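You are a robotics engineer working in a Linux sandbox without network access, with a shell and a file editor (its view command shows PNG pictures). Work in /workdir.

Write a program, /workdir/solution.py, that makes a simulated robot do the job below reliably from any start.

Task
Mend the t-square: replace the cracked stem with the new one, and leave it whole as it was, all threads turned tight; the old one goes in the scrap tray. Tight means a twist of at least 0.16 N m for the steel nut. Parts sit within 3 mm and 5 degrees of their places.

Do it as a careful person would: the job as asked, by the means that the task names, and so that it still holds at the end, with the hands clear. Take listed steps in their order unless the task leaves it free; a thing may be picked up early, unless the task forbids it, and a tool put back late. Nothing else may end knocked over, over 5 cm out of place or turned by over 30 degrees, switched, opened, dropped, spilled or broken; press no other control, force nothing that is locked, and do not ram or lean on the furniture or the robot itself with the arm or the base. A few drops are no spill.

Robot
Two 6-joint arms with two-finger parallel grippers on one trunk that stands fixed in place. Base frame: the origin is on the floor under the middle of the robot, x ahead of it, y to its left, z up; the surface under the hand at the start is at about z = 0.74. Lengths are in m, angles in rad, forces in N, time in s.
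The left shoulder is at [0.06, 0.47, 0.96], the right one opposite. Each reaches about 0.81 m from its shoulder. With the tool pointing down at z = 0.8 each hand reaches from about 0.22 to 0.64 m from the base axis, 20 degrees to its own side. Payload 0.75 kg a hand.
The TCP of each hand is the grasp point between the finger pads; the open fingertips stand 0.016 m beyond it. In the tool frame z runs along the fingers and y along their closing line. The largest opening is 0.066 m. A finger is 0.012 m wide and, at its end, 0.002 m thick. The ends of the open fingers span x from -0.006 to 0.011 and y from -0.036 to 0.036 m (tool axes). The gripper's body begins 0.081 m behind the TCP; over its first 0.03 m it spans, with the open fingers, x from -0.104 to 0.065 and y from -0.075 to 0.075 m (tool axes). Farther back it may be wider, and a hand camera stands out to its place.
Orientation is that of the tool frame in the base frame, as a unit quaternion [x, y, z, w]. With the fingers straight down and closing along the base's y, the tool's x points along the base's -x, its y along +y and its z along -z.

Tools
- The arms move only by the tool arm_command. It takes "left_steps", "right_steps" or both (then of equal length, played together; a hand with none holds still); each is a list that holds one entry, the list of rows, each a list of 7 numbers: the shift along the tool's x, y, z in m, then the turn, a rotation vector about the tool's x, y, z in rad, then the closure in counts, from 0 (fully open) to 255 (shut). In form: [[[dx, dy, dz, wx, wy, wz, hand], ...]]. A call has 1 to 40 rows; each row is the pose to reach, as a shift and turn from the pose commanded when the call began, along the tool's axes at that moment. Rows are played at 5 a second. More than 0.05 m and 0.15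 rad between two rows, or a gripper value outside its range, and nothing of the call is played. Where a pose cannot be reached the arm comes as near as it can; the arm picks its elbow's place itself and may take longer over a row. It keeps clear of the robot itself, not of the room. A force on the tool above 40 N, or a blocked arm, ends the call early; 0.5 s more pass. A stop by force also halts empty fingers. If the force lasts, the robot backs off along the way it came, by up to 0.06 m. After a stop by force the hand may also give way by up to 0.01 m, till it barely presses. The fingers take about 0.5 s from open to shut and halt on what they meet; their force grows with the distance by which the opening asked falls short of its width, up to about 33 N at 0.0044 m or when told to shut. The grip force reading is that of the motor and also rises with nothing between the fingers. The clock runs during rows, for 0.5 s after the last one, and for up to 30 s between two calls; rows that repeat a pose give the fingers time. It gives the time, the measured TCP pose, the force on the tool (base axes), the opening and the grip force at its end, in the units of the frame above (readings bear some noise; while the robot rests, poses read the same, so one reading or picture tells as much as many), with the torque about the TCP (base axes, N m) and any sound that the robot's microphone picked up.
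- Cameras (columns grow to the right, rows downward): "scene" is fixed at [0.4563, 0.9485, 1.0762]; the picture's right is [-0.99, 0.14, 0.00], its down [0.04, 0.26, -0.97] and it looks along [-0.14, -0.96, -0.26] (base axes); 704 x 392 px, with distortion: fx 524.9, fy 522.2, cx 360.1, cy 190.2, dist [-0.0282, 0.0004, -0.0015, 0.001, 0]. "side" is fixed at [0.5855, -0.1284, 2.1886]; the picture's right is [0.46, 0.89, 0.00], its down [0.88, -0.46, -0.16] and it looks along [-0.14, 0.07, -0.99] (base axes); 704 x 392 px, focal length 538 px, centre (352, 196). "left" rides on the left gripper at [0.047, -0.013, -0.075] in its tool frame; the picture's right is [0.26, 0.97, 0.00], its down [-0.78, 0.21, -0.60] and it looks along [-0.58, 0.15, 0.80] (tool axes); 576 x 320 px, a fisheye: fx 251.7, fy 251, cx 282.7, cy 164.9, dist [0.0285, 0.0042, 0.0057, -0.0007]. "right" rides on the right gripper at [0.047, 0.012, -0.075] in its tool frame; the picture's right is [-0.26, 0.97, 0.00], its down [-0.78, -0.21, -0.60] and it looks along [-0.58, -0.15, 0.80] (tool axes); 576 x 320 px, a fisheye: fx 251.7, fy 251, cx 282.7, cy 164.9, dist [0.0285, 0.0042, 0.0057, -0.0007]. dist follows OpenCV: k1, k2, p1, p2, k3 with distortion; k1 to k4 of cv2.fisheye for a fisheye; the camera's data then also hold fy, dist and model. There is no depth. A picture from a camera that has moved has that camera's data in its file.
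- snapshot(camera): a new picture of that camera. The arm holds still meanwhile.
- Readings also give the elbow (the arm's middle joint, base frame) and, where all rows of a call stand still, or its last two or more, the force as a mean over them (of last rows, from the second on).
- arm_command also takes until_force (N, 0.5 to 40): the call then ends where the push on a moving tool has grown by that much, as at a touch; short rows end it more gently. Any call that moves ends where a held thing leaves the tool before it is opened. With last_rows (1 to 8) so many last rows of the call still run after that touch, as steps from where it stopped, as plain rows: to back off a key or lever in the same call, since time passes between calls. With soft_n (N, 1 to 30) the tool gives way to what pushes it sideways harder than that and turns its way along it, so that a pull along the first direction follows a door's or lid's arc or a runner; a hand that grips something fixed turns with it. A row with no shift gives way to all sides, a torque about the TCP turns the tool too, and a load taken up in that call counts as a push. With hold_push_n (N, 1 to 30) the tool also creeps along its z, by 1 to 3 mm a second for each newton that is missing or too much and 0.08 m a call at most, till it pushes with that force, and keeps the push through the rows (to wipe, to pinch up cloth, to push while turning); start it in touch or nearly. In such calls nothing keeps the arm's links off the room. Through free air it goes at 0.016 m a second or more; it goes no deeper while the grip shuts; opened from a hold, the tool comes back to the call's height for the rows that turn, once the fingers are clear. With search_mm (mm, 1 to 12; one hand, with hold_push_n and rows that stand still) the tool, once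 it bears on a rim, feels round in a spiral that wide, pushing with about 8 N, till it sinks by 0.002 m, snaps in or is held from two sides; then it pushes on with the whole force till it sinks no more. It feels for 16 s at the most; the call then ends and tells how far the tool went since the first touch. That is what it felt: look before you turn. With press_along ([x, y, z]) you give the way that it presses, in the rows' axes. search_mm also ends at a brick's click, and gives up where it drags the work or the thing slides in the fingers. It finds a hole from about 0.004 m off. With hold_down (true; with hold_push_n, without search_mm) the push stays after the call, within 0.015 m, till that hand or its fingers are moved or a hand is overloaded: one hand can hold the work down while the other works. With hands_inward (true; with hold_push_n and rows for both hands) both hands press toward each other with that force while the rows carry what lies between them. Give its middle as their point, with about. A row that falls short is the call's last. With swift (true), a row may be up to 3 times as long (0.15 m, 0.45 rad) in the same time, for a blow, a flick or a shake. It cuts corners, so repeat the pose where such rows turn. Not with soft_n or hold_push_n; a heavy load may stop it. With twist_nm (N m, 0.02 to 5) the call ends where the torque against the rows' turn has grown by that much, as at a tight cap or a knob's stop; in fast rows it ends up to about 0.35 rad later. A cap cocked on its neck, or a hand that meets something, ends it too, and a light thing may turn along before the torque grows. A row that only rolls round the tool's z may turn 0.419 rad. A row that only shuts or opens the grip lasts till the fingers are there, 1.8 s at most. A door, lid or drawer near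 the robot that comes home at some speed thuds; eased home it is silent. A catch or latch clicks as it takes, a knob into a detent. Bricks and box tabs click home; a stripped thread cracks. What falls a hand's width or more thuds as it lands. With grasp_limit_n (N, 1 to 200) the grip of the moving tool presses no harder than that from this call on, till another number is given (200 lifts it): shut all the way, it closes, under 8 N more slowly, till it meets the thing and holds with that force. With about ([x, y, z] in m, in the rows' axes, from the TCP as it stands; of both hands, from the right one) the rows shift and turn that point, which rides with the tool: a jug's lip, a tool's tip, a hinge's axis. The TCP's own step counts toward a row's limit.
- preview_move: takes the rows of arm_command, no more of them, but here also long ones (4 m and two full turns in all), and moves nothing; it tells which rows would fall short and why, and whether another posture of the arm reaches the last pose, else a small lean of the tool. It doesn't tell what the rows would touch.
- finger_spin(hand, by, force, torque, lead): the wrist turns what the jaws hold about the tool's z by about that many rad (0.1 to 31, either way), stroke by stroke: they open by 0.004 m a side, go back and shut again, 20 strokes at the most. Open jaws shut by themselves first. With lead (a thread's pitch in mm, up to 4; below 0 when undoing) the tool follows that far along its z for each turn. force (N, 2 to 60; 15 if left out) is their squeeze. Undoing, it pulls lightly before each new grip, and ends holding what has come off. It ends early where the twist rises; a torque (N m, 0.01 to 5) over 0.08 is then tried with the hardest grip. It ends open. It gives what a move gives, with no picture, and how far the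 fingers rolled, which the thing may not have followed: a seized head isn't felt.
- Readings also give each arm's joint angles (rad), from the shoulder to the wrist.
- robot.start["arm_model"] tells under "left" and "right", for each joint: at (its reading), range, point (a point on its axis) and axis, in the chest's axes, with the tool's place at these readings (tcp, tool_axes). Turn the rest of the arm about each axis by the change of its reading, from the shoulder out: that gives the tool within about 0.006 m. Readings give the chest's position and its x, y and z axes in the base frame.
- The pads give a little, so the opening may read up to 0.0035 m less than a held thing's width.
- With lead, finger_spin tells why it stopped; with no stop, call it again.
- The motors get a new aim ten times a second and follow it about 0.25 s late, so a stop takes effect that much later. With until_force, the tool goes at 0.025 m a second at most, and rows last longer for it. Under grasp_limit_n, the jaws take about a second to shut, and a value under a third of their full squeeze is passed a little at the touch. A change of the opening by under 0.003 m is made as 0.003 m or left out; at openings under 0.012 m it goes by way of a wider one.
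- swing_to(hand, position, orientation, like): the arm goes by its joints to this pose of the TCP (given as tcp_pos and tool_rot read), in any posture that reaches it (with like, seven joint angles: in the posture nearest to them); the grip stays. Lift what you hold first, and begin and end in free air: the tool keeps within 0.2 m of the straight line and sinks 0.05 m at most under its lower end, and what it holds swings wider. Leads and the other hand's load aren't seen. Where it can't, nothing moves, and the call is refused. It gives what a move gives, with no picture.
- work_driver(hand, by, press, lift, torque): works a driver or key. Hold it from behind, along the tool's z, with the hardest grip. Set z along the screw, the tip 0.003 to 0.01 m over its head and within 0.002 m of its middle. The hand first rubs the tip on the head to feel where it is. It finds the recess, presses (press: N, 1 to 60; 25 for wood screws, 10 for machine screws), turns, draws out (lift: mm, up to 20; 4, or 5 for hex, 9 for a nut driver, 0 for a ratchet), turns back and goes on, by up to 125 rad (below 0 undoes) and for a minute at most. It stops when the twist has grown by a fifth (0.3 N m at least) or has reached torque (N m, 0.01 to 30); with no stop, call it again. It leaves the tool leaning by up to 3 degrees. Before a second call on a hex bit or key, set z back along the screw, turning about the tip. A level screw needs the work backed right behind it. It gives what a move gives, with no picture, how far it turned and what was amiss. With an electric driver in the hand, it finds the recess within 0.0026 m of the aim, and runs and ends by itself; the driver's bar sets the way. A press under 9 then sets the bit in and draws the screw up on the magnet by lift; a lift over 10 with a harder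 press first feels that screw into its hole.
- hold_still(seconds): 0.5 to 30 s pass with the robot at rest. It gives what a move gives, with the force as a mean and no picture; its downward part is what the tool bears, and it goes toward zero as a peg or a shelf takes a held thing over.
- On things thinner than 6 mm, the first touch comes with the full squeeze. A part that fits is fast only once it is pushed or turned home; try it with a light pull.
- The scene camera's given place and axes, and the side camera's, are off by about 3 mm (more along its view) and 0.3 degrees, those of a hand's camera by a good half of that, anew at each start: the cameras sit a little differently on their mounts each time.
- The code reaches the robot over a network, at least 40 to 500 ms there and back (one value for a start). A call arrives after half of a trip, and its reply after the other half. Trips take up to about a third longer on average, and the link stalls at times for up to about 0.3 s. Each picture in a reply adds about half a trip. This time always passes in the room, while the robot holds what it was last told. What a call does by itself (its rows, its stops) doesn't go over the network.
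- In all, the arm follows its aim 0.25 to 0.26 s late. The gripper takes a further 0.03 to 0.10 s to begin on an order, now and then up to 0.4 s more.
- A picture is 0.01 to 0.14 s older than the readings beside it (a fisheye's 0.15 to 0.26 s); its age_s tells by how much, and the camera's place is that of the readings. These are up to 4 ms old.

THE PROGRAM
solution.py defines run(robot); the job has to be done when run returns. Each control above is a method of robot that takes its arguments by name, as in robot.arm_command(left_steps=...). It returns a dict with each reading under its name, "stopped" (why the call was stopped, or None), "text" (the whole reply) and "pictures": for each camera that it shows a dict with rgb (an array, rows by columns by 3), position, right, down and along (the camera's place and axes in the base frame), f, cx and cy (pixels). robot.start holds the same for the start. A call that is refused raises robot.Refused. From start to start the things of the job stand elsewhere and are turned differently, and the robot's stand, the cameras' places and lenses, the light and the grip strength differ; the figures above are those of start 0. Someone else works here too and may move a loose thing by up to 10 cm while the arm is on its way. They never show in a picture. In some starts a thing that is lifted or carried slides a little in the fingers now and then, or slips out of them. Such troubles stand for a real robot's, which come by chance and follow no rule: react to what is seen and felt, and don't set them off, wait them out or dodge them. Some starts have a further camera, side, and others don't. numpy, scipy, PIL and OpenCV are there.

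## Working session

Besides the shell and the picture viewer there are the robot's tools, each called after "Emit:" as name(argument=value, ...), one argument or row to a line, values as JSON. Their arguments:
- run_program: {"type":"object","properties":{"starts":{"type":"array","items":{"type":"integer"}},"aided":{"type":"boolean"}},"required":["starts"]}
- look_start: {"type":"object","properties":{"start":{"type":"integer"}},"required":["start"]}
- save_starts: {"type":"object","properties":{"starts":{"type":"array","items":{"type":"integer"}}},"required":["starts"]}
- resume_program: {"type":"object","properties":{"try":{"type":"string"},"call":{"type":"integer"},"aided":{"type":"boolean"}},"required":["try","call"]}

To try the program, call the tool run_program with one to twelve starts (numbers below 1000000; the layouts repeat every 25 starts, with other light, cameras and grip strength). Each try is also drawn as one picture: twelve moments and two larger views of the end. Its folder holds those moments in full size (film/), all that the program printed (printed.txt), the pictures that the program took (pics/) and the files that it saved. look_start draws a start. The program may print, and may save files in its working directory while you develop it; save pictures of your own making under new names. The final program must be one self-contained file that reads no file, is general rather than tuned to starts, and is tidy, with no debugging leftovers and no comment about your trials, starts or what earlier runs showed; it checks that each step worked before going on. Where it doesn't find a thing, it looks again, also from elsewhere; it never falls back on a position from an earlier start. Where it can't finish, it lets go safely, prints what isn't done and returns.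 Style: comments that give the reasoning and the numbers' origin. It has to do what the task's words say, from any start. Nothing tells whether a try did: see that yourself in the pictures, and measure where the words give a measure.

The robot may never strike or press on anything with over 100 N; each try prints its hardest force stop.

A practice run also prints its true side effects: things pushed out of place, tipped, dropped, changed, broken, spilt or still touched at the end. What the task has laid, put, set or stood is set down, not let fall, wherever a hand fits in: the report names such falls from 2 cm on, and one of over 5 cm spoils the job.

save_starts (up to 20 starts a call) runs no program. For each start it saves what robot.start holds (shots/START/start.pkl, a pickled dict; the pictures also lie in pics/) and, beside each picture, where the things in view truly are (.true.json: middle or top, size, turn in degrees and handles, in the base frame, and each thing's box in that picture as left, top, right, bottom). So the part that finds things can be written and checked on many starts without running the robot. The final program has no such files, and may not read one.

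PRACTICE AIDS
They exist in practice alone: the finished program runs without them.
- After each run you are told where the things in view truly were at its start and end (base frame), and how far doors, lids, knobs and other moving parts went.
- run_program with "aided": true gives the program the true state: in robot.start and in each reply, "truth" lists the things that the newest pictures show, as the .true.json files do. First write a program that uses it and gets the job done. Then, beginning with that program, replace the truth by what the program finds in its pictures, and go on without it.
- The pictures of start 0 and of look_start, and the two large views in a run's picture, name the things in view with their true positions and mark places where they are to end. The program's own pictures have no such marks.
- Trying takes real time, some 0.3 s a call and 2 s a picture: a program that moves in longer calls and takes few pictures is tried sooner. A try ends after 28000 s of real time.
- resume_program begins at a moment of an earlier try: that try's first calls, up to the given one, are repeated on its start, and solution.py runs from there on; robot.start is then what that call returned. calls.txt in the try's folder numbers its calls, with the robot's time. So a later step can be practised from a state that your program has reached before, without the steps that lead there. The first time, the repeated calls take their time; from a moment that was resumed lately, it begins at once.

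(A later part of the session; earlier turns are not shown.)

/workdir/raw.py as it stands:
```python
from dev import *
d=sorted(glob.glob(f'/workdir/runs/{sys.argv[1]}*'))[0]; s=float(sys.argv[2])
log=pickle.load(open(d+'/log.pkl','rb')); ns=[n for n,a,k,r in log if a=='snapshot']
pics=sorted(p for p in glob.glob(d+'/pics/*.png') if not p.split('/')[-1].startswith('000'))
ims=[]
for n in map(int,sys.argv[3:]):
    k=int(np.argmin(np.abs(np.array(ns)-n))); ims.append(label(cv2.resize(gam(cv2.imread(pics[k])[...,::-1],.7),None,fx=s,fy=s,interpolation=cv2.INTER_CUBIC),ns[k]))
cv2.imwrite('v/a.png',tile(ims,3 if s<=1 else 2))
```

Emit:
run_program(
  starts=[136,137,140,141,144,145,146,147,148,149,163,167],
)

```text
start 136: the program ran to its end; ended at 906 s after 447 calls; force stops 0; side effects: none; picture: runs/038_start136/film.png
truly, at the start (base frame, m): setting jig middle [0.537, 0.007, 0.754], turned -83.0 degrees; walnut square head middle [0.521, 0.146, 0.772], turned -83.0 degrees; new stem middle [0.455, -0.302, 0.762], turned -174.0 degrees; clamp strip middle [0.521, 0.146, 0.777], turned -83.0 degrees; steel nut middle [0.489, 0.142, 0.787], turned -83.0 degrees; steel nut middle [0.553, 0.15, 0.787], turned -83.0 degrees; cracked stem middle [0.536, 0.013, 0.771], turned -83.0 degrees; scrap tray top [0.489, 0.32, 0.744], turned -2.0 degrees; spare stem board middle [0.455, -0.302, 0.75], turned -174.0 degrees; scrap tray middle [0.489, 0.32, 0.755], turned -2.0 degrees
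truly, at the end (base frame, m): setting jig middle [0.537, 0.006, 0.754], turned -83.0 degrees; walnut square head middle [0.522, 0.145, 0.772], turned -83.0 degrees; new stem middle [0.541, 0.013, 0.771], turned -82.0 degrees; clamp strip middle [0.522, 0.145, 0.777], turned -83.0 degrees; steel nut middle [0.49, 0.104, 0.76], turned -108.0 degrees; steel nut middle [0.442, 0.21, 0.746], turned -77.0 degrees; cracked stem middle [0.491, 0.318, 0.746], turned -2.0 degrees; scrap tray top [0.489, 0.321, 0.744], turned -2.0 degrees; spare stem board middle [0.455, -0.302, 0.75], turned -174.0 degrees; scrap tray middle [0.489, 0.321, 0.755], turned -2.0 degrees
setback: the left arm did not get there (stopped in row 4 (left hand): the held thing left the tool; the commanded pose is now the measured one)
setback: the first nut is not where it was
setback: the left arm cannot follow a way that it needs
setback: the left arm cannot follow a way that it needs
setback: the left hand cannot get at the first nut
setback: the left hand cannot get at the first nut
setback: the first nut is nowhere to be seen, or cannot be got at
setback: the first nut is nowhere to be seen, or cannot be got at
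not done: screw the first nut tight; screw the second nut tight

start 137: the program ran to its end; ended at 920 s after 606 calls; force stops 0; side effects: none; picture: runs/038_start137/film.png
truly, at the start (base frame, m): setting jig middle [0.551, 0.051, 0.754], turned -74.0 degrees; walnut square head middle [0.513, 0.186, 0.772], turned -74.0 degrees; new stem middle [0.444, -0.26, 0.762], turned 168.0 degrees; clamp strip middle [0.513, 0.186, 0.777], turned -74.0 degrees; steel nut middle [0.482, 0.177, 0.787], turned -74.0 degrees; steel nut middle [0.543, 0.195, 0.787], turned -74.0 degrees; cracked stem middle [0.549, 0.057, 0.771], turned -74.0 degrees; scrap tray top [0.444, 0.343, 0.744], turned 2.0 degrees; spare stem board middle [0.444, -0.26, 0.75], turned 168.0 degrees; scrap tray middle [0.444, 0.343, 0.755], turned 2.0 degrees
truly, at the end (base frame, m): setting jig middle [0.551, 0.051, 0.754], turned -74.0 degrees; walnut square head middle [0.514, 0.186, 0.772], turned -75.0 degrees; new stem middle [0.55, 0.056, 0.771], turned -75.0 degrees; clamp strip middle [0.514, 0.185, 0.777], turned -75.0 degrees; steel nut middle [0.483, 0.177, 0.787], turned 144.0 degrees; steel nut middle [0.545, 0.194, 0.787], turned -85.0 degrees; cracked stem middle [0.448, 0.343, 0.746], turned 2.0 degrees; scrap tray top [0.444, 0.343, 0.744], turned 2.0 degrees; spare stem board middle [0.444, -0.26, 0.75], turned 168.0 degrees; scrap tray middle [0.444, 0.343, 0.755], turned 2.0 degrees
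the t-square is mended

start 140: the program ran to its end; ended at 761 s after 535 calls; force stops 0; side effects: none; picture: runs/038_start140/film.png
truly, at the start (base frame, m): setting jig middle [0.426, 0.015, 0.754], turned -104.0 degrees; walnut square head middle [0.461, 0.15, 0.772], turned -104.0 degrees; new stem middle [0.467, -0.305, 0.762], turned 175.0 degrees; clamp strip middle [0.461, 0.15, 0.777], turned -104.0 degrees; steel nut middle [0.43, 0.158, 0.787], turned -104.0 degrees; steel nut middle [0.492, 0.142, 0.787], turned -104.0 degrees; cracked stem middle [0.428, 0.021, 0.771], turned -104.0 degrees; scrap tray top [0.448, 0.321, 0.744], turned 6.0 degrees; scrap tray middle [0.448, 0.321, 0.755], turned 6.0 degrees; spare stem board middle [0.467, -0.305, 0.75], turned 175.0 degrees
truly, at the end (base frame, m): setting jig middle [0.427, 0.014, 0.754], turned -105.0 degrees; walnut square head middle [0.462, 0.15, 0.772], turned -105.0 degrees; new stem middle [0.428, 0.02, 0.771], turned -105.0 degrees; clamp strip middle [0.462, 0.149, 0.777], turned -105.0 degrees; steel nut middle [0.431, 0.158, 0.787], turned 113.0 degrees; steel nut middle [0.493, 0.141, 0.787], turned -85.0 degrees; cracked stem middle [0.45, 0.32, 0.746], turned 6.0 degrees; scrap tray top [0.448, 0.322, 0.744], turned 6.0 degrees; spare stem board middle [0.467, -0.305, 0.75], turned 175.0 degrees; scrap tray middle [0.448, 0.322, 0.755], turned 6.0 degrees
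the t-square is mended

start 141: the program ran to its end; ended at 800 s after 566 calls; force stops 0; side effects: none; picture: runs/038_start141/film.png
truly, at the start (base frame, m): setting jig middle [0.422, -0.02, 0.754], turned -90.0 degrees; walnut square head middle [0.422, 0.12, 0.772], turned -90.0 degrees; new stem middle [0.526, -0.317, 0.762], turned -162.0 degrees; clamp strip middle [0.422, 0.12, 0.777], turned -90.0 degrees; steel nut middle [0.39, 0.12, 0.787], turned -90.0 degrees; steel nut middle [0.454, 0.12, 0.787], turned -90.0 degrees; cracked stem middle [0.422, -0.014, 0.771], turned -90.0 degrees; scrap tray top [0.501, 0.265, 0.744], turned 2.0 degrees; scrap tray middle [0.501, 0.265, 0.755], turned 2.0 degrees; spare stem board middle [0.526, -0.317, 0.75], turned -162.0 degrees
truly, at the end (base frame, m): setting jig middle [0.422, -0.021, 0.754], turned -90.0 degrees; walnut square head middle [0.423, 0.119, 0.772], turned -91.0 degrees; new stem middle [0.421, -0.015, 0.771], turned -90.0 degrees; clamp strip middle [0.422, 0.119, 0.777], turned -90.0 degrees; steel nut middle [0.391, 0.12, 0.787], turned -97.0 degrees; steel nut middle [0.455, 0.119, 0.787], turned -92.0 degrees; cracked stem middle [0.503, 0.262, 0.746], turned 3.0 degrees; scrap tray top [0.502, 0.263, 0.744], turned 3.0 degrees; scrap tray middle [0.502, 0.263, 0.755], turned 3.0 degrees; spare stem board middle [0.526, -0.317, 0.75], turned -162.0 degrees
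setback: the clamp strip is not where it was
the t-square is mended

start 144: the program ran to its end; ended at 940 s after 518 calls; force stops 0; side effects: none; picture: runs/038_start144/film.png
truly, at the start (base frame, m): setting jig middle [0.437, 0.035, 0.754], turned -93.0 degrees; walnut square head middle [0.445, 0.174, 0.772], turned -93.0 degrees; new stem middle [0.432, -0.262, 0.762], turned 166.0 degrees; clamp strip middle [0.445, 0.174, 0.777], turned -93.0 degrees; steel nut middle [0.413, 0.176, 0.787], turned -93.0 degrees; steel nut middle [0.477, 0.173, 0.787], turned -93.0 degrees; cracked stem middle [0.437, 0.041, 0.771], turned -93.0 degrees; scrap tray top [0.445, 0.312, 0.744], turned 0.0 degrees; scrap tray middle [0.445, 0.312, 0.755], turned 0.0 degrees; spare stem board middle [0.432, -0.262, 0.75], turned 166.0 degrees
truly, at the end (base frame, m): setting jig middle [0.438, 0.034, 0.754], turned -93.0 degrees; walnut square head middle [0.446, 0.174, 0.772], turned -94.0 degrees; new stem middle [0.437, 0.04, 0.771], turned -94.0 degrees; clamp strip middle [0.446, 0.173, 0.777], turned -94.0 degrees; steel nut middle [0.414, 0.176, 0.787], turned 161.0 degrees; steel nut middle [0.478, 0.172, 0.787], turned -81.0 degrees; cracked stem middle [0.451, 0.312, 0.746], turned 0.0 degrees; scrap tray top [0.445, 0.312, 0.744], turned 0.0 degrees; spare stem board middle [0.432, -0.262, 0.75], turned 166.0 degrees; scrap tray middle [0.445, 0.312, 0.755], turned 0.0 degrees
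the t-square is mended

start 145: the program ran to its end; ended at 847 s after 629 calls; force stops 0; side effects: none; picture: runs/038_start145/film.png
truly, at the start (base frame, m): setting jig middle [0.509, -0.019, 0.754], turned -85.0 degrees; walnut square head middle [0.497, 0.12, 0.772], turned -85.0 degrees; new stem middle [0.452, -0.307, 0.762], turned -173.0 degrees; clamp strip middle [0.497, 0.12, 0.777], turned -85.0 degrees; steel nut middle [0.465, 0.118, 0.787], turned -85.0 degrees; steel nut middle [0.529, 0.123, 0.787], turned -85.0 degrees; cracked stem middle [0.508, -0.013, 0.771], turned -85.0 degrees; scrap tray top [0.472, 0.272, 0.744], turned -6.0 degrees; scrap tray middle [0.472, 0.272, 0.755], turned -6.0 degrees; spare stem board middle [0.452, -0.307, 0.75], turned -173.0 degrees
truly, at the end (base frame, m): setting jig middle [0.51, -0.02, 0.754], turned -85.0 degrees; walnut square head middle [0.499, 0.12, 0.772], turned -86.0 degrees; new stem middle [0.51, -0.014, 0.771], turned -85.0 degrees; clamp strip middle [0.499, 0.12, 0.777], turned -85.0 degrees; steel nut middle [0.467, 0.118, 0.787], turned -37.0 degrees; steel nut middle [0.53, 0.122, 0.787], turned -37.0 degrees; cracked stem middle [0.478, 0.271, 0.746], turned -6.0 degrees; scrap tray top [0.472, 0.272, 0.744], turned -6.0 degrees; spare stem board middle [0.452, -0.307, 0.75], turned -173.0 degrees; scrap tray middle [0.472, 0.272, 0.755], turned -6.0 degrees
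the t-square is mended

start 146: the program ran to its end; ended at 917 s after 554 calls; force stops 0; side effects: none; picture: runs/038_start146/film.png
truly, at the start (base frame, m): setting jig middle [0.408, -0.001, 0.754], turned -76.0 degrees; walnut square head middle [0.373, 0.134, 0.772], turned -76.0 degrees; new stem middle [0.475, -0.284, 0.762], turned -172.0 degrees; clamp strip middle [0.373, 0.134, 0.777], turned -76.0 degrees; steel nut middle [0.342, 0.127, 0.787], turned -76.0 degrees; steel nut middle [0.404, 0.142, 0.787], turned -76.0 degrees; cracked stem middle [0.406, 0.005, 0.771], turned -76.0 degrees; scrap tray top [0.475, 0.284, 0.744], turned 1.0 degrees; scrap tray middle [0.475, 0.284, 0.755], turned 1.0 degrees; spare stem board middle [0.475, -0.284, 0.75], turned -172.0 degrees
truly, at the end (base frame, m): setting jig middle [0.408, -0.002, 0.754], turned -76.0 degrees; walnut square head middle [0.374, 0.134, 0.772], turned -76.0 degrees; new stem middle [0.407, 0.003, 0.771], turned -76.0 degrees; clamp strip middle [0.375, 0.133, 0.777], turned -76.0 degrees; steel nut middle [0.343, 0.126, 0.787], turned -53.0 degrees; steel nut middle [0.405, 0.142, 0.787], turned -48.0 degrees; cracked stem middle [0.476, 0.282, 0.746], turned 1.0 degrees; scrap tray top [0.475, 0.284, 0.744], turned 1.0 degrees; spare stem board middle [0.475, -0.284, 0.75], turned -172.0 degrees; scrap tray middle [0.475, 0.284, 0.755], turned 1.0 degrees
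setback: the left arm did not get there (stopped in row 5 (left hand): the held thing left the tool; the commanded pose is now the measured one)
setback: the left arm did not get there (stopped in row 7 (left hand): the held thing left the tool; the commanded pose is now the measured one)
the t-square is mended

start 147: the program ran to its end; ended at 946 s after 548 calls; force stops 0; side effects: none; picture: runs/038_start147/film.png
truly, at the start (base frame, m): setting jig middle [0.401, -0.045, 0.754], turned -86.0 degrees; walnut square head middle [0.39, 0.094, 0.772], turned -86.0 degrees; new stem middle [0.435, -0.339, 0.762], turned -179.0 degrees; clamp strip middle [0.39, 0.094, 0.777], turned -86.0 degrees; steel nut middle [0.358, 0.092, 0.787], turned -86.0 degrees; steel nut middle [0.422, 0.097, 0.787], turned -86.0 degrees; cracked stem middle [0.401, -0.039, 0.771], turned -86.0 degrees; scrap tray top [0.475, 0.252, 0.744], turned 4.0 degrees; scrap tray middle [0.475, 0.252, 0.755], turned 4.0 degrees; spare stem board middle [0.435, -0.339, 0.75], turned -179.0 degrees
truly, at the end (base frame, m): setting jig middle [0.402, -0.046, 0.754], turned -86.0 degrees; walnut square head middle [0.392, 0.094, 0.772], turned -86.0 degrees; new stem middle [0.402, -0.04, 0.771], turned -86.0 degrees; clamp strip middle [0.392, 0.094, 0.777], turned -85.0 degrees; steel nut middle [0.36, 0.092, 0.787], turned 180.0 degrees; steel nut middle [0.424, 0.096, 0.787], turned 140.0 degrees; cracked stem middle [0.48, 0.253, 0.746], turned 5.0 degrees; scrap tray top [0.475, 0.254, 0.744], turned 4.0 degrees; spare stem board middle [0.435, -0.339, 0.75], turned -179.0 degrees; scrap tray middle [0.475, 0.254, 0.755], turned 4.0 degrees
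the t-square is mended

start 148: the program ran to its end; ended at 885 s after 561 calls; force stops 0; side effects: none; picture: runs/038_start148/film.png
truly, at the start (base frame, m): setting jig middle [0.433, -0.062, 0.754], turned -87.0 degrees; walnut square head middle [0.426, 0.078, 0.772], turned -87.0 degrees; new stem middle [0.486, -0.36, 0.762], turned 179.0 degrees; clamp strip middle [0.426, 0.078, 0.777], turned -87.0 degrees; steel nut middle [0.394, 0.077, 0.787], turned -87.0 degrees; steel nut middle [0.458, 0.08, 0.787], turned -87.0 degrees; cracked stem middle [0.433, -0.056, 0.771], turned -87.0 degrees; scrap tray top [0.502, 0.263, 0.744], turned 3.0 degrees; spare stem board middle [0.486, -0.36, 0.75], turned 179.0 degrees; scrap tray middle [0.502, 0.263, 0.755], turned 3.0 degrees
truly, at the end (base frame, m): setting jig middle [0.434, -0.062, 0.754], turned -87.0 degrees; walnut square head middle [0.428, 0.078, 0.772], turned -88.0 degrees; new stem middle [0.433, -0.056, 0.771], turned -88.0 degrees; clamp strip middle [0.427, 0.078, 0.777], turned -88.0 degrees; steel nut middle [0.396, 0.076, 0.787], turned 131.0 degrees; steel nut middle [0.46, 0.079, 0.787], turned -66.0 degrees; cracked stem middle [0.503, 0.262, 0.746], turned 3.0 degrees; scrap tray top [0.502, 0.26, 0.744], turned 3.0 degrees; spare stem board middle [0.486, -0.36, 0.75], turned 179.0 degrees; scrap tray middle [0.502, 0.26, 0.755], turned 3.0 degrees
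the t-square is mended

start 149: the program ran to its end; ended at 1114 s after 719 calls; force stops 0; side effects: none; picture: runs/038_start149/film.png
truly, at the start (base frame, m): setting jig middle [0.431, -0.088, 0.754], turned -120.0 degrees; walnut square head middle [0.502, 0.032, 0.772], turned -120.0 degrees; new stem middle [0.458, -0.388, 0.762], turned -169.0 degrees; clamp strip middle [0.502, 0.032, 0.777], turned -120.0 degrees; steel nut middle [0.474, 0.049, 0.787], turned -120.0 degrees; steel nut middle [0.53, 0.016, 0.787], turned -120.0 degrees; cracked stem middle [0.434, -0.083, 0.771], turned -120.0 degrees; scrap tray top [0.465, 0.204, 0.744], turned 1.0 degrees; scrap tray middle [0.465, 0.204, 0.755], turned 1.0 degrees; spare stem board middle [0.458, -0.388, 0.75], turned -169.0 degrees
truly, at the end (base frame, m): setting jig middle [0.42, -0.104, 0.754], turned -117.0 degrees; walnut square head middle [0.484, 0.02, 0.772], turned -117.0 degrees; new stem middle [0.424, -0.099, 0.771], turned -117.0 degrees; clamp strip middle [0.484, 0.02, 0.777], turned -117.0 degrees; steel nut middle [0.455, 0.035, 0.787], turned -117.0 degrees; steel nut middle [0.512, 0.006, 0.787], turned -118.0 degrees; cracked stem middle [0.47, 0.206, 0.746], turned 1.0 degrees; scrap tray top [0.465, 0.206, 0.744], turned 1.0 degrees; spare stem board middle [0.458, -0.388, 0.75], turned -169.0 degrees; scrap tray middle [0.465, 0.206, 0.755], turned 1.0 degrees
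setback: the left arm did not get there (stopped in row 7 (left hand): the held thing left the tool; the commanded pose is now the measured one)
setback: the right arm did not get there (stopped in row 6 (right hand): the held thing left the tool; the commanded pose is now the measured one)
the t-square is mended

start 163: the program ran to its end; ended at 1186 s after 761 calls; force stops 1, the hardest at 41 N; side effects: none; picture: runs/038_start163/film.png
truly, at the start (base frame, m): setting jig middle [0.498, 0.002, 0.754], turned -82.0 degrees; walnut square head middle [0.479, 0.141, 0.772], turned -82.0 degrees; new stem middle [0.417, -0.282, 0.762], turned -179.0 degrees; clamp strip middle [0.479, 0.141, 0.777], turned -82.0 degrees; steel nut middle [0.447, 0.137, 0.787], turned -82.0 degrees; steel nut middle [0.511, 0.146, 0.787], turned -82.0 degrees; cracked stem middle [0.497, 0.008, 0.771], turned -82.0 degrees; scrap tray top [0.45, 0.324, 0.744], turned -11.0 degrees; scrap tray middle [0.45, 0.324, 0.755], turned -11.0 degrees; spare stem board middle [0.417, -0.282, 0.75], turned -179.0 degrees
truly, at the end (base frame, m): setting jig middle [0.499, 0.002, 0.754], turned -82.0 degrees; walnut square head middle [0.479, 0.144, 0.776], turned -82.0 degrees; new stem middle [0.5, 0.04, 0.786], turned -77.0 degrees; clamp strip middle [0.368, 0.201, 0.744], turned -82.0 degrees; steel nut middle [0.428, 0.072, 0.76], turned -52.0 degrees; steel nut middle [0.435, 0.028, 0.76], turned -17.0 degrees; cracked stem middle [0.452, 0.325, 0.746], turned -11.0 degrees; scrap tray top [0.45, 0.326, 0.744], turned -11.0 degrees; spare stem board middle [0.417, -0.282, 0.75], turned -179.0 degrees; scrap tray middle [0.45, 0.326, 0.755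], turned -11.0 degrees
setback: the new stem did not go over the studs
setback: the new stem is not down on its seat
setback: the new stem did not go over the studs
setback: the new stem did not go over the studs
setback: the setting jig is not where it was
setback: the setting jig is not where it was
setback: the setting jig is not where it was
setback: the left arm did not get there (stopped in row 8 (left hand): the force on the tool passed its limit at 41 N (the readings are from after the stop); the commanded pose is now the measured one)
not done: fit the new stem; fit the clamp strip; screw the first nut tight; screw the second nut tight

start 167: the program ran to its end; ended at 777 s after 551 calls; force stops 0; side effects: none; picture: runs/038_start167/film.png
truly, at the start (base frame, m): setting jig middle [0.504, 0.077, 0.754], turned -80.0 degrees; walnut square head middle [0.48, 0.215, 0.772], turned -80.0 degrees; new stem middle [0.484, -0.255, 0.762], turned -163.0 degrees; clamp strip middle [0.48, 0.215, 0.777], turned -80.0 degrees; steel nut middle [0.449, 0.209, 0.787], turned -80.0 degrees; steel nut middle [0.512, 0.22, 0.787], turned -80.0 degrees; cracked stem middle [0.503, 0.083, 0.771], turned -80.0 degrees; scrap tray top [0.451, 0.36, 0.744], turned 3.0 degrees; scrap tray middle [0.451, 0.36, 0.755], turned 3.0 degrees; spare stem board middle [0.484, -0.255, 0.75], turned -163.0 degrees
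truly, at the end (base frame, m): setting jig middle [0.505, 0.077, 0.754], turned -80.0 degrees; walnut square head middle [0.482, 0.215, 0.772], turned -80.0 degrees; new stem middle [0.504, 0.082, 0.771], turned -80.0 degrees; clamp strip middle [0.482, 0.214, 0.777], turned -80.0 degrees; steel nut middle [0.45, 0.209, 0.787], turned -61.0 degrees; steel nut middle [0.513, 0.22, 0.787], turned -31.0 degrees; cracked stem middle [0.46, 0.361, 0.746], turned 4.0 degrees; scrap tray top [0.451, 0.36, 0.744], turned 3.0 degrees; scrap tray middle [0.451, 0.36, 0.755], turned 3.0 degrees; spare stem board middle [0.484, -0.255, 0.75], turned -163.0 degrees
the t-square is mended
```

```bash
cd /workdir; awk '/checkpoint s4/{f=1} f' runs/038_start163/notes.txt | cut -c1-150 | sed 's/ off \[.*//' | head -90
```

```text
[283] checkpoint s4
[288] look spare stem board 0.79 e0.47 356/453  [-1.    2.17 -0.42] [ 0.2  -0.1  -0.14]
[288] see new stem 0.83 0.83 0.17 e0.62 298 [ 0.46 -0.01  0.24] [ 0.03  0.01 -0.  ]
[290] look spare stem board 0.78 e0.68 76/102  [1.61 0.14 0.71] [-0.02  0.05 -0.08]
[290] see new stem 0.86 0.85 0.14 e0.66 294 [ 1.19 -0.08  0.63] [ 0.03  0.09 -0.  ]
[292] at new stem t=417.4 tcp [252.8  -0.1  14.1] tilt [-14.   -0.4] j6 1.27 w 0.0592 F [-1.9, -1.2, -1.0] Mz -0.01 g 0.0  
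[295] see new stem 0.83 0.83 0.17 e0.60 268 [-1.24  1.45  1.73] [ 0.21  0.27 -0.33]
[297] see new stem 0.77 0.77 0.23 e0.66 238 [-0.03 -0.49 -9.22] [-0.79 -2.01  0.1 ]
[299] see new stem 0.85 0.85 0.15 e0.75 258 [0.46 0.81 0.89] [ 1.43 -0.59  0.23]
[301] see new stem 0.84 0.84 0.16 e0.71 262 [-0.1  -0.46  0.33] [ 0.16 -0.04  0.06]
[303] see new stem 0.87 0.87 0.13 e0.73 277 [-0.08  0.02  0.13] [ 0.08  0.02 -0.13]
[311] look setting jig 0.60 e0.54 91/149  [ 0.47 -2.15 -2.14] [-0.24  0.79  0.2 ]
[311] see new stem 0.90 0.89 0.10 e0.69 263 [0.04 0.19 0.29] [-0.01  0.06 -0.25]
[313] look setting jig 0.84 e0.86 108/131  [-0.35  1.18 -0.38] [-0.21 -0.27 -0.35]
[313] see new stem 0.92 0.92 0.08 e0.72 270 [ 0.09  0.02 -0.15] [ 0.15 -0.02 -0.  ]
[313]    over studs [1.28 0.95 8.73] [-0.23 -0.54 -0.66] [-4.8, 3.6, 0.6]
[317] look setting jig 0.76 e0.77 109/143  [-0.05  0.08 -0.07] [-0.06 -0.02  0.02]
[317] see new stem 0.92 0.92 0.08 e0.77 272 [-0.16  0.07 -0.18] [ 0.31  0.01 -0.02]
[317]    over studs [-1.31 -0.15  4.87] [ 0.19  0.05 -0.24] [0.1, 0.3, 0.5]
[319] look setting jig 0.74 e0.73 107/146  [-0.23  0.18 -0.05] [ 0.01  0.04 -0.03]
[319] see new stem 0.88 0.88 0.12 e0.72 258 [-0.15  0.02  3.81] [-0.07  4.24 -0.03]
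[319]    over studs [-0.91  0.51  3.99] [ 0.32  3.92 -0.34] [-1.5, 2.2, 3.4]
[321] look setting jig 0.74 e0.73 108/145  [ 0.02 -0.   -0.1 ] [-0.01  0.01 -0.05]
[321] see new stem 0.91 0.91 0.09 e0.72 260 [-0.09  0.05  1.95] [ 0.07  2.16 -0.03]
[321]    over studs [1.45 0.81 3.9 ] [ 0.41  5.63 -0.01] [-1.4, 0.1, -0.8]
[323] look setting jig 0.83 e0.83 114/135  [0.2  0.   0.12] [-0.02 -0.04  0.03]
[323] see new stem 0.85 0.85 0.15 e0.66 244 [-0.04  0.01 -0.29] [ 0.14 -0.17  0.  ]
[323]    over studs [ 0.22 -0.9  11.9 ] [ 0.16  5.75 -0.17] [1.5, -0.5, -3.0]
[328] look setting jig 0.85 e0.85 114/140  [-0.12  0.03  0.06] [ 0.07  0.01 -0.01]
[328] see new stem 0.90 0.90 0.10 e0.65 256 [ 0.07 -0.04  0.38] [-0.12  0.2   0.01]
[328]    over studs [-0.33  0.49  4.97] [ 0.27 -0.04 -0.07] [3.2, -3.4, -1.3]
[330] look setting jig 0.83 e0.83 123/150  [-0.01  0.09  0.14] [ 0.02 -0.03  0.07]
[330] see new stem 0.89 0.89 0.11 e0.68 247 [-0.1   0.06  1.55] [ 0.36  1.92 -0.06]
[330]    over studs [0.68 0.63 3.45] [0.66 1.66 0.15] [-2.5, 1.8, 3.0]
[332] look setting jig 0.80 e0.80 118/148  [-0.2  -0.09 -0.11] [ 0.    0.07 -0.02]
[332] see new stem 0.86 0.86 0.14 e0.61 233 [-0.11 -0.08  0.81] [-0.04  0.83  0.05]
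[332]    over studs [ 0.45 -0.86  3.62] [0.32 2.69 0.11] [-0.9, 2.1, 2.1]
[334] look setting jig 0.88 e0.85 100/113  [ 0.18 -0.2   0.14] [-0.05 -0.02 -0.  ]
[334] see new stem 0.86 0.86 0.14 e0.55 232 [ 0.02 -0.05  0.26] [-0.15  0.09  0.02]
[334]    over studs [ 0.04 -0.64 13.46] [0.22 2.93 0.14] [1.6, -0.7, -3.1]
[341] look setting jig 0.82 e0.87 111/133  [-0.19  0.2  -0.09] [0.08 0.02 0.06]
[341] see new stem 0.89 0.89 0.11 e0.66 238 [0.06 0.01 0.99] [-0.04  1.02 -0.02]
[341]    over studs [-0.09  0.26  4.29] [ 0.43  0.47 -0.24] [3.6, -2.4, -1.8]
[343] look setting jig 0.84 e0.84 116/147  [-0.03  0.05  0.02] [ 0.06 -0.01 -0.01]
[343] see new stem 0.89 0.89 0.11 e0.65 226 [-0.09  0.07  2.14] [-0.39  2.33 -0.06]
[343]    over studs [0.56 0.63 3.9 ] [0.12 2.64 0.09] [-1.7, 2.0, 2.6]
[345] look setting jig 0.84 e0.84 117/139  [0.05 0.01 0.08] [ 0.04  0.01 -0.01]
[345] see new stem 0.89 0.89 0.11 e0.65 219 [-0.01  0.01  0.71] [-0.15  0.76 -0.  ]
[345]    over studs [0.78 0.54 4.06] [-0.08  3.58  0.08] [-2.7, 1.5, 1.9]
[347] look setting jig 0.86 e0.80 96/112  [ 0.1  -0.17  0.05] [-0.02  0.01  0.03]
[347] see new stem 0.89 0.89 0.11 e0.67 222 [ 0.01 -0.02 -0.03] [0.15 0.01 0.01]
[347]    over studs [ 3.1   2.37 12.02] [-0.07  3.66  0.06] [3.2, -1.9, -3.3]
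[352] look setting jig 0.82 e0.82 98/120  [-0.04  0.28  0.12] [0.05 0.   0.06]
[352] see new stem 0.90 0.90 0.10 e0.70 222 [ 0.   -0.02 -0.03] [0.06 0.04 0.01]
[352]    over studs [-0.6   0.01  4.51] [ 0.57  0.53 -0.09] [0.3, 0.0, -0.4]
[354] look setting jig 0.79 e0.85 104/131  [-0.12 -0.1  -0.04] [-0.03 -0.01  0.04]
[354] see new stem 0.84 0.84 0.16 e0.62 195 [-0.08  0.14  3.46] [-0.42  3.83 -0.12]
[354]    over studs [-0.1   0.48  3.75] [ 0.31  4.13 -0.15] [-2.5, 2.3, 3.0]
[356] look setting jig 0.84 e0.81 96/114  [-0.06  0.06  0.01] [0.02 0.02 0.01]
[356] see new stem 0.86 0.86 0.14 e0.74 189 [0.02 0.03 1.93] [-0.5   1.99  0.01]
[356]    over studs [1.94 1.17 4.25] [0.1  5.81 0.32] [1.4, -1.7, 1.6]
[358] look setting jig 0.83 e0.81 99/119  [ 0.09 -0.1  -0.04] [-0.01 -0.01  0.01]
[358] see new stem 0.84 0.84 0.16 e0.71 183 [-0.   -0.02 -0.22] [-0.11 -0.29  0.01]
[358]    over studs [-1.47 -1.65  9.29] [-0.84  6.36  0.07] [0.8, 0.3, -3.3]
[362] look setting jig 0.83 e0.78 95/110  [-0.1   0.51 -0.01] [ 0.12 -0.05  0.07]
[362] see new stem 0.87 0.87 0.13 e0.70 191 [0.06 0.01 0.01] [-0.06  0.12 -0.  ]
[362]    over studs [-0.75  0.7   3.91] [0.06 0.15 0.17] [0.6, -0.3, -1.6]
[364] look setting jig 0.76 e0.72 87/115  [-0.2  -0.04 -0.06] [-0.05  0.03 -0.01]
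[364] see new stem 0.83 0.83 0.17 e0.67 168 [-0.1   0.03  3.31] [-0.07  3.73 -0.  ]
[364]    over studs [0.34 0.97 4.01] [-0.11  3.7   0.02] [-2.6, 1.6, 3.1]
[366] look setting jig 0.81 e0.76 90/111  [-0.03  0.09  0.14] [-0.   -0.02  0.02]
[366] see new stem 0.85 0.85 0.15 e0.73 161 [ 0.   -0.07  1.1 ] [-0.07  1.2   0.09]
[366]    over studs [-1.66  0.24  3.3 ] [-0.65  5.06  0.84] [-2.5, 2.8, 1.0]
[368] look setting jig 0.82 e0.76 67/83  [ 0.13 -0.2   0.12] [-0.04  0.02 -0.07]
[368] see new stem 0.78 0.78 0.22 e0.65 148 [ 0.04 -0.05 -0.06] [0.12 0.01 0.03]
[368]    over studs [-1.31  0.53 14.46] [-0.1   4.8   0.25] [5.2, -2.2, -3.1]
[372] look setting jig 0.82 e0.82 85/101  [-0.18  0.69 -0.2 ] [ 0.03 -0.06  0.06]
[372] see new stem 0.78 0.78 0.22 e0.65 149 [-0.01 -0.01  0.2 ] [-0.04  0.24  0.01]
[372]    over studs [-0.66  0.72  3.71] [0.11 0.32 0.22] [0.8, -0.9, -1.9]
[374] look setting jig 0.74 e0.72 86/116  [-0.11  0.1   0.05] [-0.04  0.03  0.01]
[374] see new stem 0.75 0.75 0.25 e0.71 125 [-0.08 -0.08  3.82] [-0.01  4.26  0.01]
[374]    over studs [-0.02  0.76  3.44] [-0.1   4.3   0.31] [-2.7, 0.9, 3.2]
[376] look setting jig 0.84 e0.87 87/105  [-0.07 -0.03  0.08] [-0.03 -0.01 -0.  ]
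[376] see new stem 0.76 0.76 0.24 e0.72 122 [-0.05 -0.03  1.12] [0.02 1.22 0.06]
[376]    over studs [0.53 0.63 3.66] [-0.2   5.65  0.48] [-2.7, 2.6, 2.7]
[378] look setting jig 0.78 e0.75 59/79  [ 0.21 -0.18  0.12] [-0.04 -0.04 -0.04]
[378] see new stem 0.74 0.74 0.26 e0.63 115 [ 0.01 -0.04 -0.05] [ 0.1  -0.04  0.03]
[378]    over studs [ 0.55  1.02 11.53] [-0.15  5.55  0.36] [2.0, -0.7, -4.0]
[382] look setting jig 0.76 e0.65 44/61  [-0.32  0.16 -0.28] [0.06 0.01 0.12]
[382] see new stem 0.98 0.98 0.02 e0.95 56 [ 0.05  0.15 -0.04] [-0.16 -0.14 -0.11]
```

```bash
cd /workdir && awk '/checkpoint s6/{f=1} f' runs/038_start136/notes.txt | grep -vE "look (spare|scrap)" | cut -c1-150 | sed 's/ off \[.*//' | head -70
```

```text
[356] checkpoint s6
[359] look setting jig 0.74 e0.66 327/458  [-0.83  0.81 -0.5 ] [-0.01 -0.06 -0.12]
[359] see first nut 0.97 0.97 0.03 e0.96 68 [ 1.17  0.47 -0.12] [-0.02  0.01  0.05]
[361] look setting jig 0.77 e0.71 229/321  [-0.18  0.89 -0.49] [-0.03  0.05 -0.05]
[361] see first nut 0.90 0.90 0.10 e0.89 63 [ 0.32 -0.52 -0.26] [ 0.   -0.01 -0.09]
[363] at first nut t=515.8 tcp [-0.6 -0.3 19.6] tilt [-0.3 -0.1] j6 0.01 w 0.0389 F [3.6, -3.4, -1.8] Mz 0.01 g 0.0  
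[366] look setting jig 0.77 e0.76 260/346  [-0.21 -0.54 -0.16] [ 0.1  -0.08 -0.04]
[366] see first nut 0.82 0.82 0.18 e0.81 32 [-0.69 -0.38 -0.56] [ 0.31 -0.5   0.  ]
[367] TEXT arm_command stopped in row 4 (left hand): the held thing left the tool; the commanded pose is now the measured one
[367] SETBACK the left arm did not get there (stopped in row 4 (left hand): the held thing left the tool; the commanded pose is now the measured one)
[373] look setting jig 0.70 e0.65 284/413  [ 1.22 -0.64  0.67] [ 0.17 -0.02  0.27]
[373] spot first nut [53. -9. 33.] yaw 0 tilt 0 0.44 0.44 w0.45 n19 ev24 gap -6 -6 m0 
[375] look setting jig 0.87 e0.73 337/406  [-0.61 -1.13  0.6 ] [ 0.09 -0.05  0.02]
[375] spot first nut [46. 73. 27.] yaw 112 tilt 130 0.79 0.79 w0.86 n27 ev49 gap 0 4 m13 BELIEVED
[377] look setting jig 0.78 e0.76 233/304  [-0.66  0.6   0.87] [-0.39 -0.13 -0.18]
[377] spot first nut [-157.  -54.   21.] yaw 0 tilt 133 0.93 0.93 w0.90 n27 ev52 gap 6 6 m23 BELIEVED
[379] look setting jig 0.88 e0.76 576/674  [ 2.25  3.9  -0.  ] [0.04 0.2  0.41]
[379] spot first nut [-27.   4.  15.] yaw 0 tilt 9 0.35 0.35 w0.37 n7 ev2 gap -22 -14 m0 
[381] look setting jig 0.77 e0.66 203/270  [ 0.38 -0.55 -0.37] [ 0.16  0.   -0.28]
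[381] spot first nut [-29.  21.  22.] yaw -2 tilt 25 0.73 0.69 w0.69 n33 ev75 gap -7 1 m3 
[383] look setting jig 0.61 e0.68 154/266  [ 0.21  0.81 -1.46] [-0.2  -0.22  0.34]
[383] spot first nut [-20.  15.  42.] yaw 4 tilt 62 0.86 0.86 w0.68 n25 ev39 gap -5 -1 m17 BELIEVED
[385] look setting jig 0.78 e0.75 212/284  [-1.45 -0.73  0.12] [ 0.05 -0.96 -0.64]
[385] spot first nut [-74. -65.  21.] yaw -14 tilt 58 0.76 0.76 w0.69 n16 ev31 gap -2 1 m6 
[387] look setting jig 0.83 e0.66 525/645  [-0.95 -0.24 -0.23] [ 0.25 -0.41  0.16]
[387] spot first nut [ 56. 128.   5.] yaw 9 tilt 45 0.76 0.76 w0.88 n35 ev42 gap -5 -3 m13 BELIEVED
[389] look setting jig 0.82 e0.78 367/469  [ 1.53  2.03 -2.06] [-0.15  0.18  0.04]
[389] spot first nut [ 60. -90.  24.] yaw 5 tilt 53 0.83 0.83 w0.81 n20 ev30 gap -0 3 m12 BELIEVED
[391] look setting jig 0.78 e0.89 310/405  [ 0.21 -1.24  1.83] [-0.44  0.38  0.04]
[391] spot first nut [  3. -94.  23.] yaw 4 tilt 92 0.78 0.76 w0.76 n31 ev70 gap -2 3 m11 
[393] look setting jig 0.82 e0.88 460/576  [-0.82  0.93 -1.01] [ 0.08 -0.42 -0.08]
[393] spot first nut [ 46. -41.  25.] yaw 12 tilt 92 0.83 0.83 w0.82 n59 ev137 gap 1 1 m35 BELIEVED
[395] look setting jig 0.85 e0.89 283/342  [ 0.   -0.32 -0.15] [ 0.21  0.11 -0.14]
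[395] spot first nut [ 46. -41.  26.] yaw -167 tilt 92 1.00 1.00 w0.98 n46 ev87 gap 1 3 m46 BELIEVED
[398] look setting jig 0.80 e0.69 404/493  [-1.01  1.61 -0.46] [ 0.14 -0.01  0.55]
[398] see first nut 0.76 0.76 0.24 e0.75 38 [-1.35  1.73  0.17] [ 0.79  0.7  -0.02]
[400] look setting jig 0.74 e0.64 300/408  [-0.37  0.7   0.34] [-0.1   0.09 -0.02]
[400] see first nut 0.86 0.86 0.14 e0.86 48 [ 0.26 -0.57 -0.18] [ 0.11  0.02 -0.04]
[402] at first nut t=782.3 tcp [  7.5 -13.8  10.3] tilt [-33.3  46.6] j6 -0.25 w 0.0381 F [1.0, -0.9, 0.0] Mz 0.0 g 0.5  
[403] SETBACK the first nut is not where it was
[408] look setting jig 0.69 e0.72 255/373  [ 1.51 -2.81 -1.62] [ 0.69  0.49 -1.01]
[408] spot first nut [ 46. -33.  26.] yaw -167 tilt 90 0.95 0.95 w0.94 n37 ev65 gap 1 2 m33 BELIEVED
[410] look setting jig 0.81 e0.78 339/430  [-0.48 -1.15  0.89] [-0.08 -0.07 -0.41]
[410] spot first nut [ 45. -35.  26.] yaw 174 tilt 88 0.89 0.89 w0.89 n57 ev121 gap 2 3 m43 BELIEVED
[413] look setting jig 0.73 e0.69 377/503  [-1.52  1.65  0.42] [-0.35 -0.25 -0.04]
[413] see first nut 0.92 0.92 0.08 e0.92 48 [ 0.71 -0.31 -0.23] [-0.24  0.24  0.15]
[415] look setting jig 0.70 e0.65 323/466  [-0.46  0.08 -0.38] [-0.05 -0.08  0.09]
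[415] see first nut 0.82 0.82 0.18 e0.81 47 [-0.57  0.03  0.3 ] [ 0.72 -1.95  0.03]
[418] at first nut t=841.1 tcp [15.2  4.4 11.5] tilt [-51.8 -24.6] j6 -0.06 w 0.0381 F [1.2, -1.5, -1.0] Mz 0.05 g 0.1  
[421] look setting jig 0.72 e0.62 230/324  [ 0.06 -0.08 -0.02] [ 0.13 -0.03 -0.08]
[421] see first nut 0.72 0.72 0.28 e0.74 21 [0.93 0.32 1.39] [-0.17  0.38  0.03]
[422] look setting jig 0.71 e0.59 227/325  [ 0.01  0.04 -0.01] [ 0.09 -0.03 -0.01]
[422] see first nut 0.69 0.69 0.31 e0.70 20 [ 0.14  0.05 -0.07] [-0.16  0.41  0.  ]
[422] SETBACK the left arm cannot follow a way that it needs
[425] look setting jig 0.73 e0.66 234/321  [ 0.05 -0.18 -0.29] [-0.01  0.06 -0.02]
[425] see first nut 0.72 0.72 0.28 e0.72 21 [ 0.07  0.05 -0.06] [-0.08  0.28 -0.  ]
[426] look setting jig 0.74 e0.68 235/323  [0.08 0.15 0.27] [ 0.11 -0.1   0.06]
[426] see first nut 0.69 0.69 0.31 e0.70 20 [ 0.04  0.09 -0.04] [-0.06  0.22 -0.01]
[426] SETBACK the left arm cannot follow a way that it needs
[433] look setting jig 0.74 e0.69 241/344  [ 1.27 -1.53 -1.22] [ 0.26  0.19 -0.6 ]
[433] spot first nut [ 36. -37.  20.] yaw 0 tilt 16 0.92 0.90 w0.90 n47 ev126 gap -13 -2 m37 BELIEVED
[435] look setting jig 0.78 e0.77 317/417  [-0.08 -0.27  0.28] [ 0.12 -0.02  0.  ]
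[435] spot first nut [ 37. -37.  19.] yaw -0 tilt 4 1.00 1.00 w0.99 n53 ev150 gap -16 -2 m53 BELIEVED
[435] SETBACK the left hand cannot get at the first nut
[437] look setting jig 0.70 e0.66 248/359  [ 0.97 -0.02 -0.62] [ 0.17 -0.02  0.2 ]
[437] spot first nut [ 38. -37.  19.] yaw 0 tilt 3 0.93 0.93 w0.91 n51 ev136 gap -16 -2 m43 BELIEVED
[439] look setting jig 0.81 e0.79 338/423  [-1.2  -0.2   0.13] [ 0.   -0.01 -0.22]
[439] spot first nut [ 36. -37.  18.] yaw -0 tilt 4 1.00 1.00 w0.99 n57 ev162 gap -17 -3 m57 BELIEVED
[439] SETBACK the left hand cannot get at the first nut
[439] SETBACK the first nut is nowhere to be seen, or cannot be got at
```

```bash
cd /workdir && awk '/checkpoint s2/{f=1} /checkpoint s4/{f=0} f' runs/038_start163/notes.txt | cut -c1-170 | sed 's/ off \[.*//' ; python3 raw.py 038_start163 0.8 268 270 273 311 313 319
```

```text
[237] checkpoint s2
[240] look setting jig 0.85 e0.81 311/408  [-5.07 -3.25 -1.28] [ 0.82 -0.89 -0.77]
[240] see clamp strip 0.90 0.85 0.07 e0.90 93 [-0.12 -0.53 -0.07] [-0.    0.01 -0.15]
[242] look setting jig 0.82 e0.65 176/220  [0.46 0.06 0.32] [0.02 0.1  0.05]
[242] see clamp strip 0.87 0.79 0.07 e0.87 100 [ 0.44  0.42 -0.05] [0.01 0.   0.12]
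[250] at clamp strip t=358.2 tcp [ 0.7  3.1 20.9] tilt [-0.7  0. ] j6 0.78 w 0.0385 F [0.7, -0.3, -0.5] Mz -0.03 g 0.1  
[253] look setting jig 0.89 e0.71 168/188  [ 0.26 -0.14 -0.18] [ 0.01  0.04 -0.01]
[253] see clamp strip 0.96 0.93 0.03 e0.95 85 [-0.19 -0.43  0.15] [ 0.13  0.2  -0.12]
[255] look scrap tray 0.67 e0.83 72/115  [-1.48 -0.99  1.79] [-0.06  0.11 -0.15]
[255] look setting jig 0.71 e0.71 191/276  [-0.27  1.38  0.01] [-0.14  0.32 -0.17]
[257] look setting jig 0.62 e0.68 71/114  [-0.32  0.36 -0.73] [-0.06  0.1   0.04]
[257] see clamp strip 0.93 0.89 0.04 e0.93 82 [-0.27  0.05 -0.19] [0.6  0.29 0.01]
[258] set down t=367.8 tcp [-0.5  3.6 21. ] tilt [-0.5 -1.1] j6 0.81 w 0.0227 F [-1.9, 2.7, 14.0] Mz -0.05 g 25.6  
[261] look setting jig 0.68 e0.79 80/119  [ 0.32 -0.11  0.28] [-0.05 -0.1  -0.09]
[261] see clamp strip 0.93 0.87 0.03 e0.92 107 [-2.49 -0.97  1.41] [ 0.05 -0.13 -0.13]
[261] checkpoint s3
[264] look setting jig 0.88 e0.70 437/498  [ 1.98 -1.52 -1.03] [ 0.03 -0.05  0.53]
[264] see cracked stem 0.94 0.93 0.05 e0.77 289 [ 1.16 -0.07  0.1 ] [0.03 0.   0.01]
[266] look setting jig 0.79 e0.65 121/155  [-0.59  0.2   0.39] [ 0.11  0.01 -0.08]
[266] see cracked stem 0.91 0.89 0.08 e0.68 270 [-0.49 -0.01 -0.01] [ 0.02 -0.05 -0.07]
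[270] at cracked stem t=384.4 tcp [51.2  0.3 15.4] tilt [7.8 0.1] j6 -0.82 w 0.0588 F [1.7, -1.9, 0.0] Mz 0.02 g 0.1  
[273] look setting jig 0.85 e0.80 123/140  [ 0.99 -0.21 -0.05] [-0.09  0.13 -0.02]
[273] see cracked stem 0.91 0.91 0.09 e0.74 259 [-0.3   0.08  0.21] [-0.07 -0.33  0.03]
[275] look scrap tray 1.00 e0.94 41/40  [-0.59 -2.01  0.82] [0.11 0.4  0.13]
[275] see cracked stem 0.83 0.82 0.17 e0.74 241 [-0.03 -0.02  0.18] [0.25 0.07 0.01]
[277] look scrap tray 1.00 e0.95 55/53  [ 1.64 -0.39  0.42] [ 0.06 -0.07 -0.08]
[277] see cracked stem 0.81 0.80 0.18 e0.77 231 [-0.13 -0.01 -0.04] [ 0.11 -0.01 -0.  ]
[279] look scrap tray 1.00 e0.95 54/54  [-0.04 -0.37  0.2 ] [-0.01 -0.01  0.  ]
[279] see cracked stem 0.84 0.83 0.15 e0.79 245 [-0.06  0.01  0.01] [-0.03  0.02 -0.  ]
[283] look scrap tray 0.99 e0.98 81/81  [ 1.02  0.98 -0.27] [ 0.05  0.4  -0.2 ]
[283] see cracked stem 0.80 0.79 0.20 e0.59 227 [ 2.03  0.18 -0.19] [ 0.01 -0.23  0.05]
```

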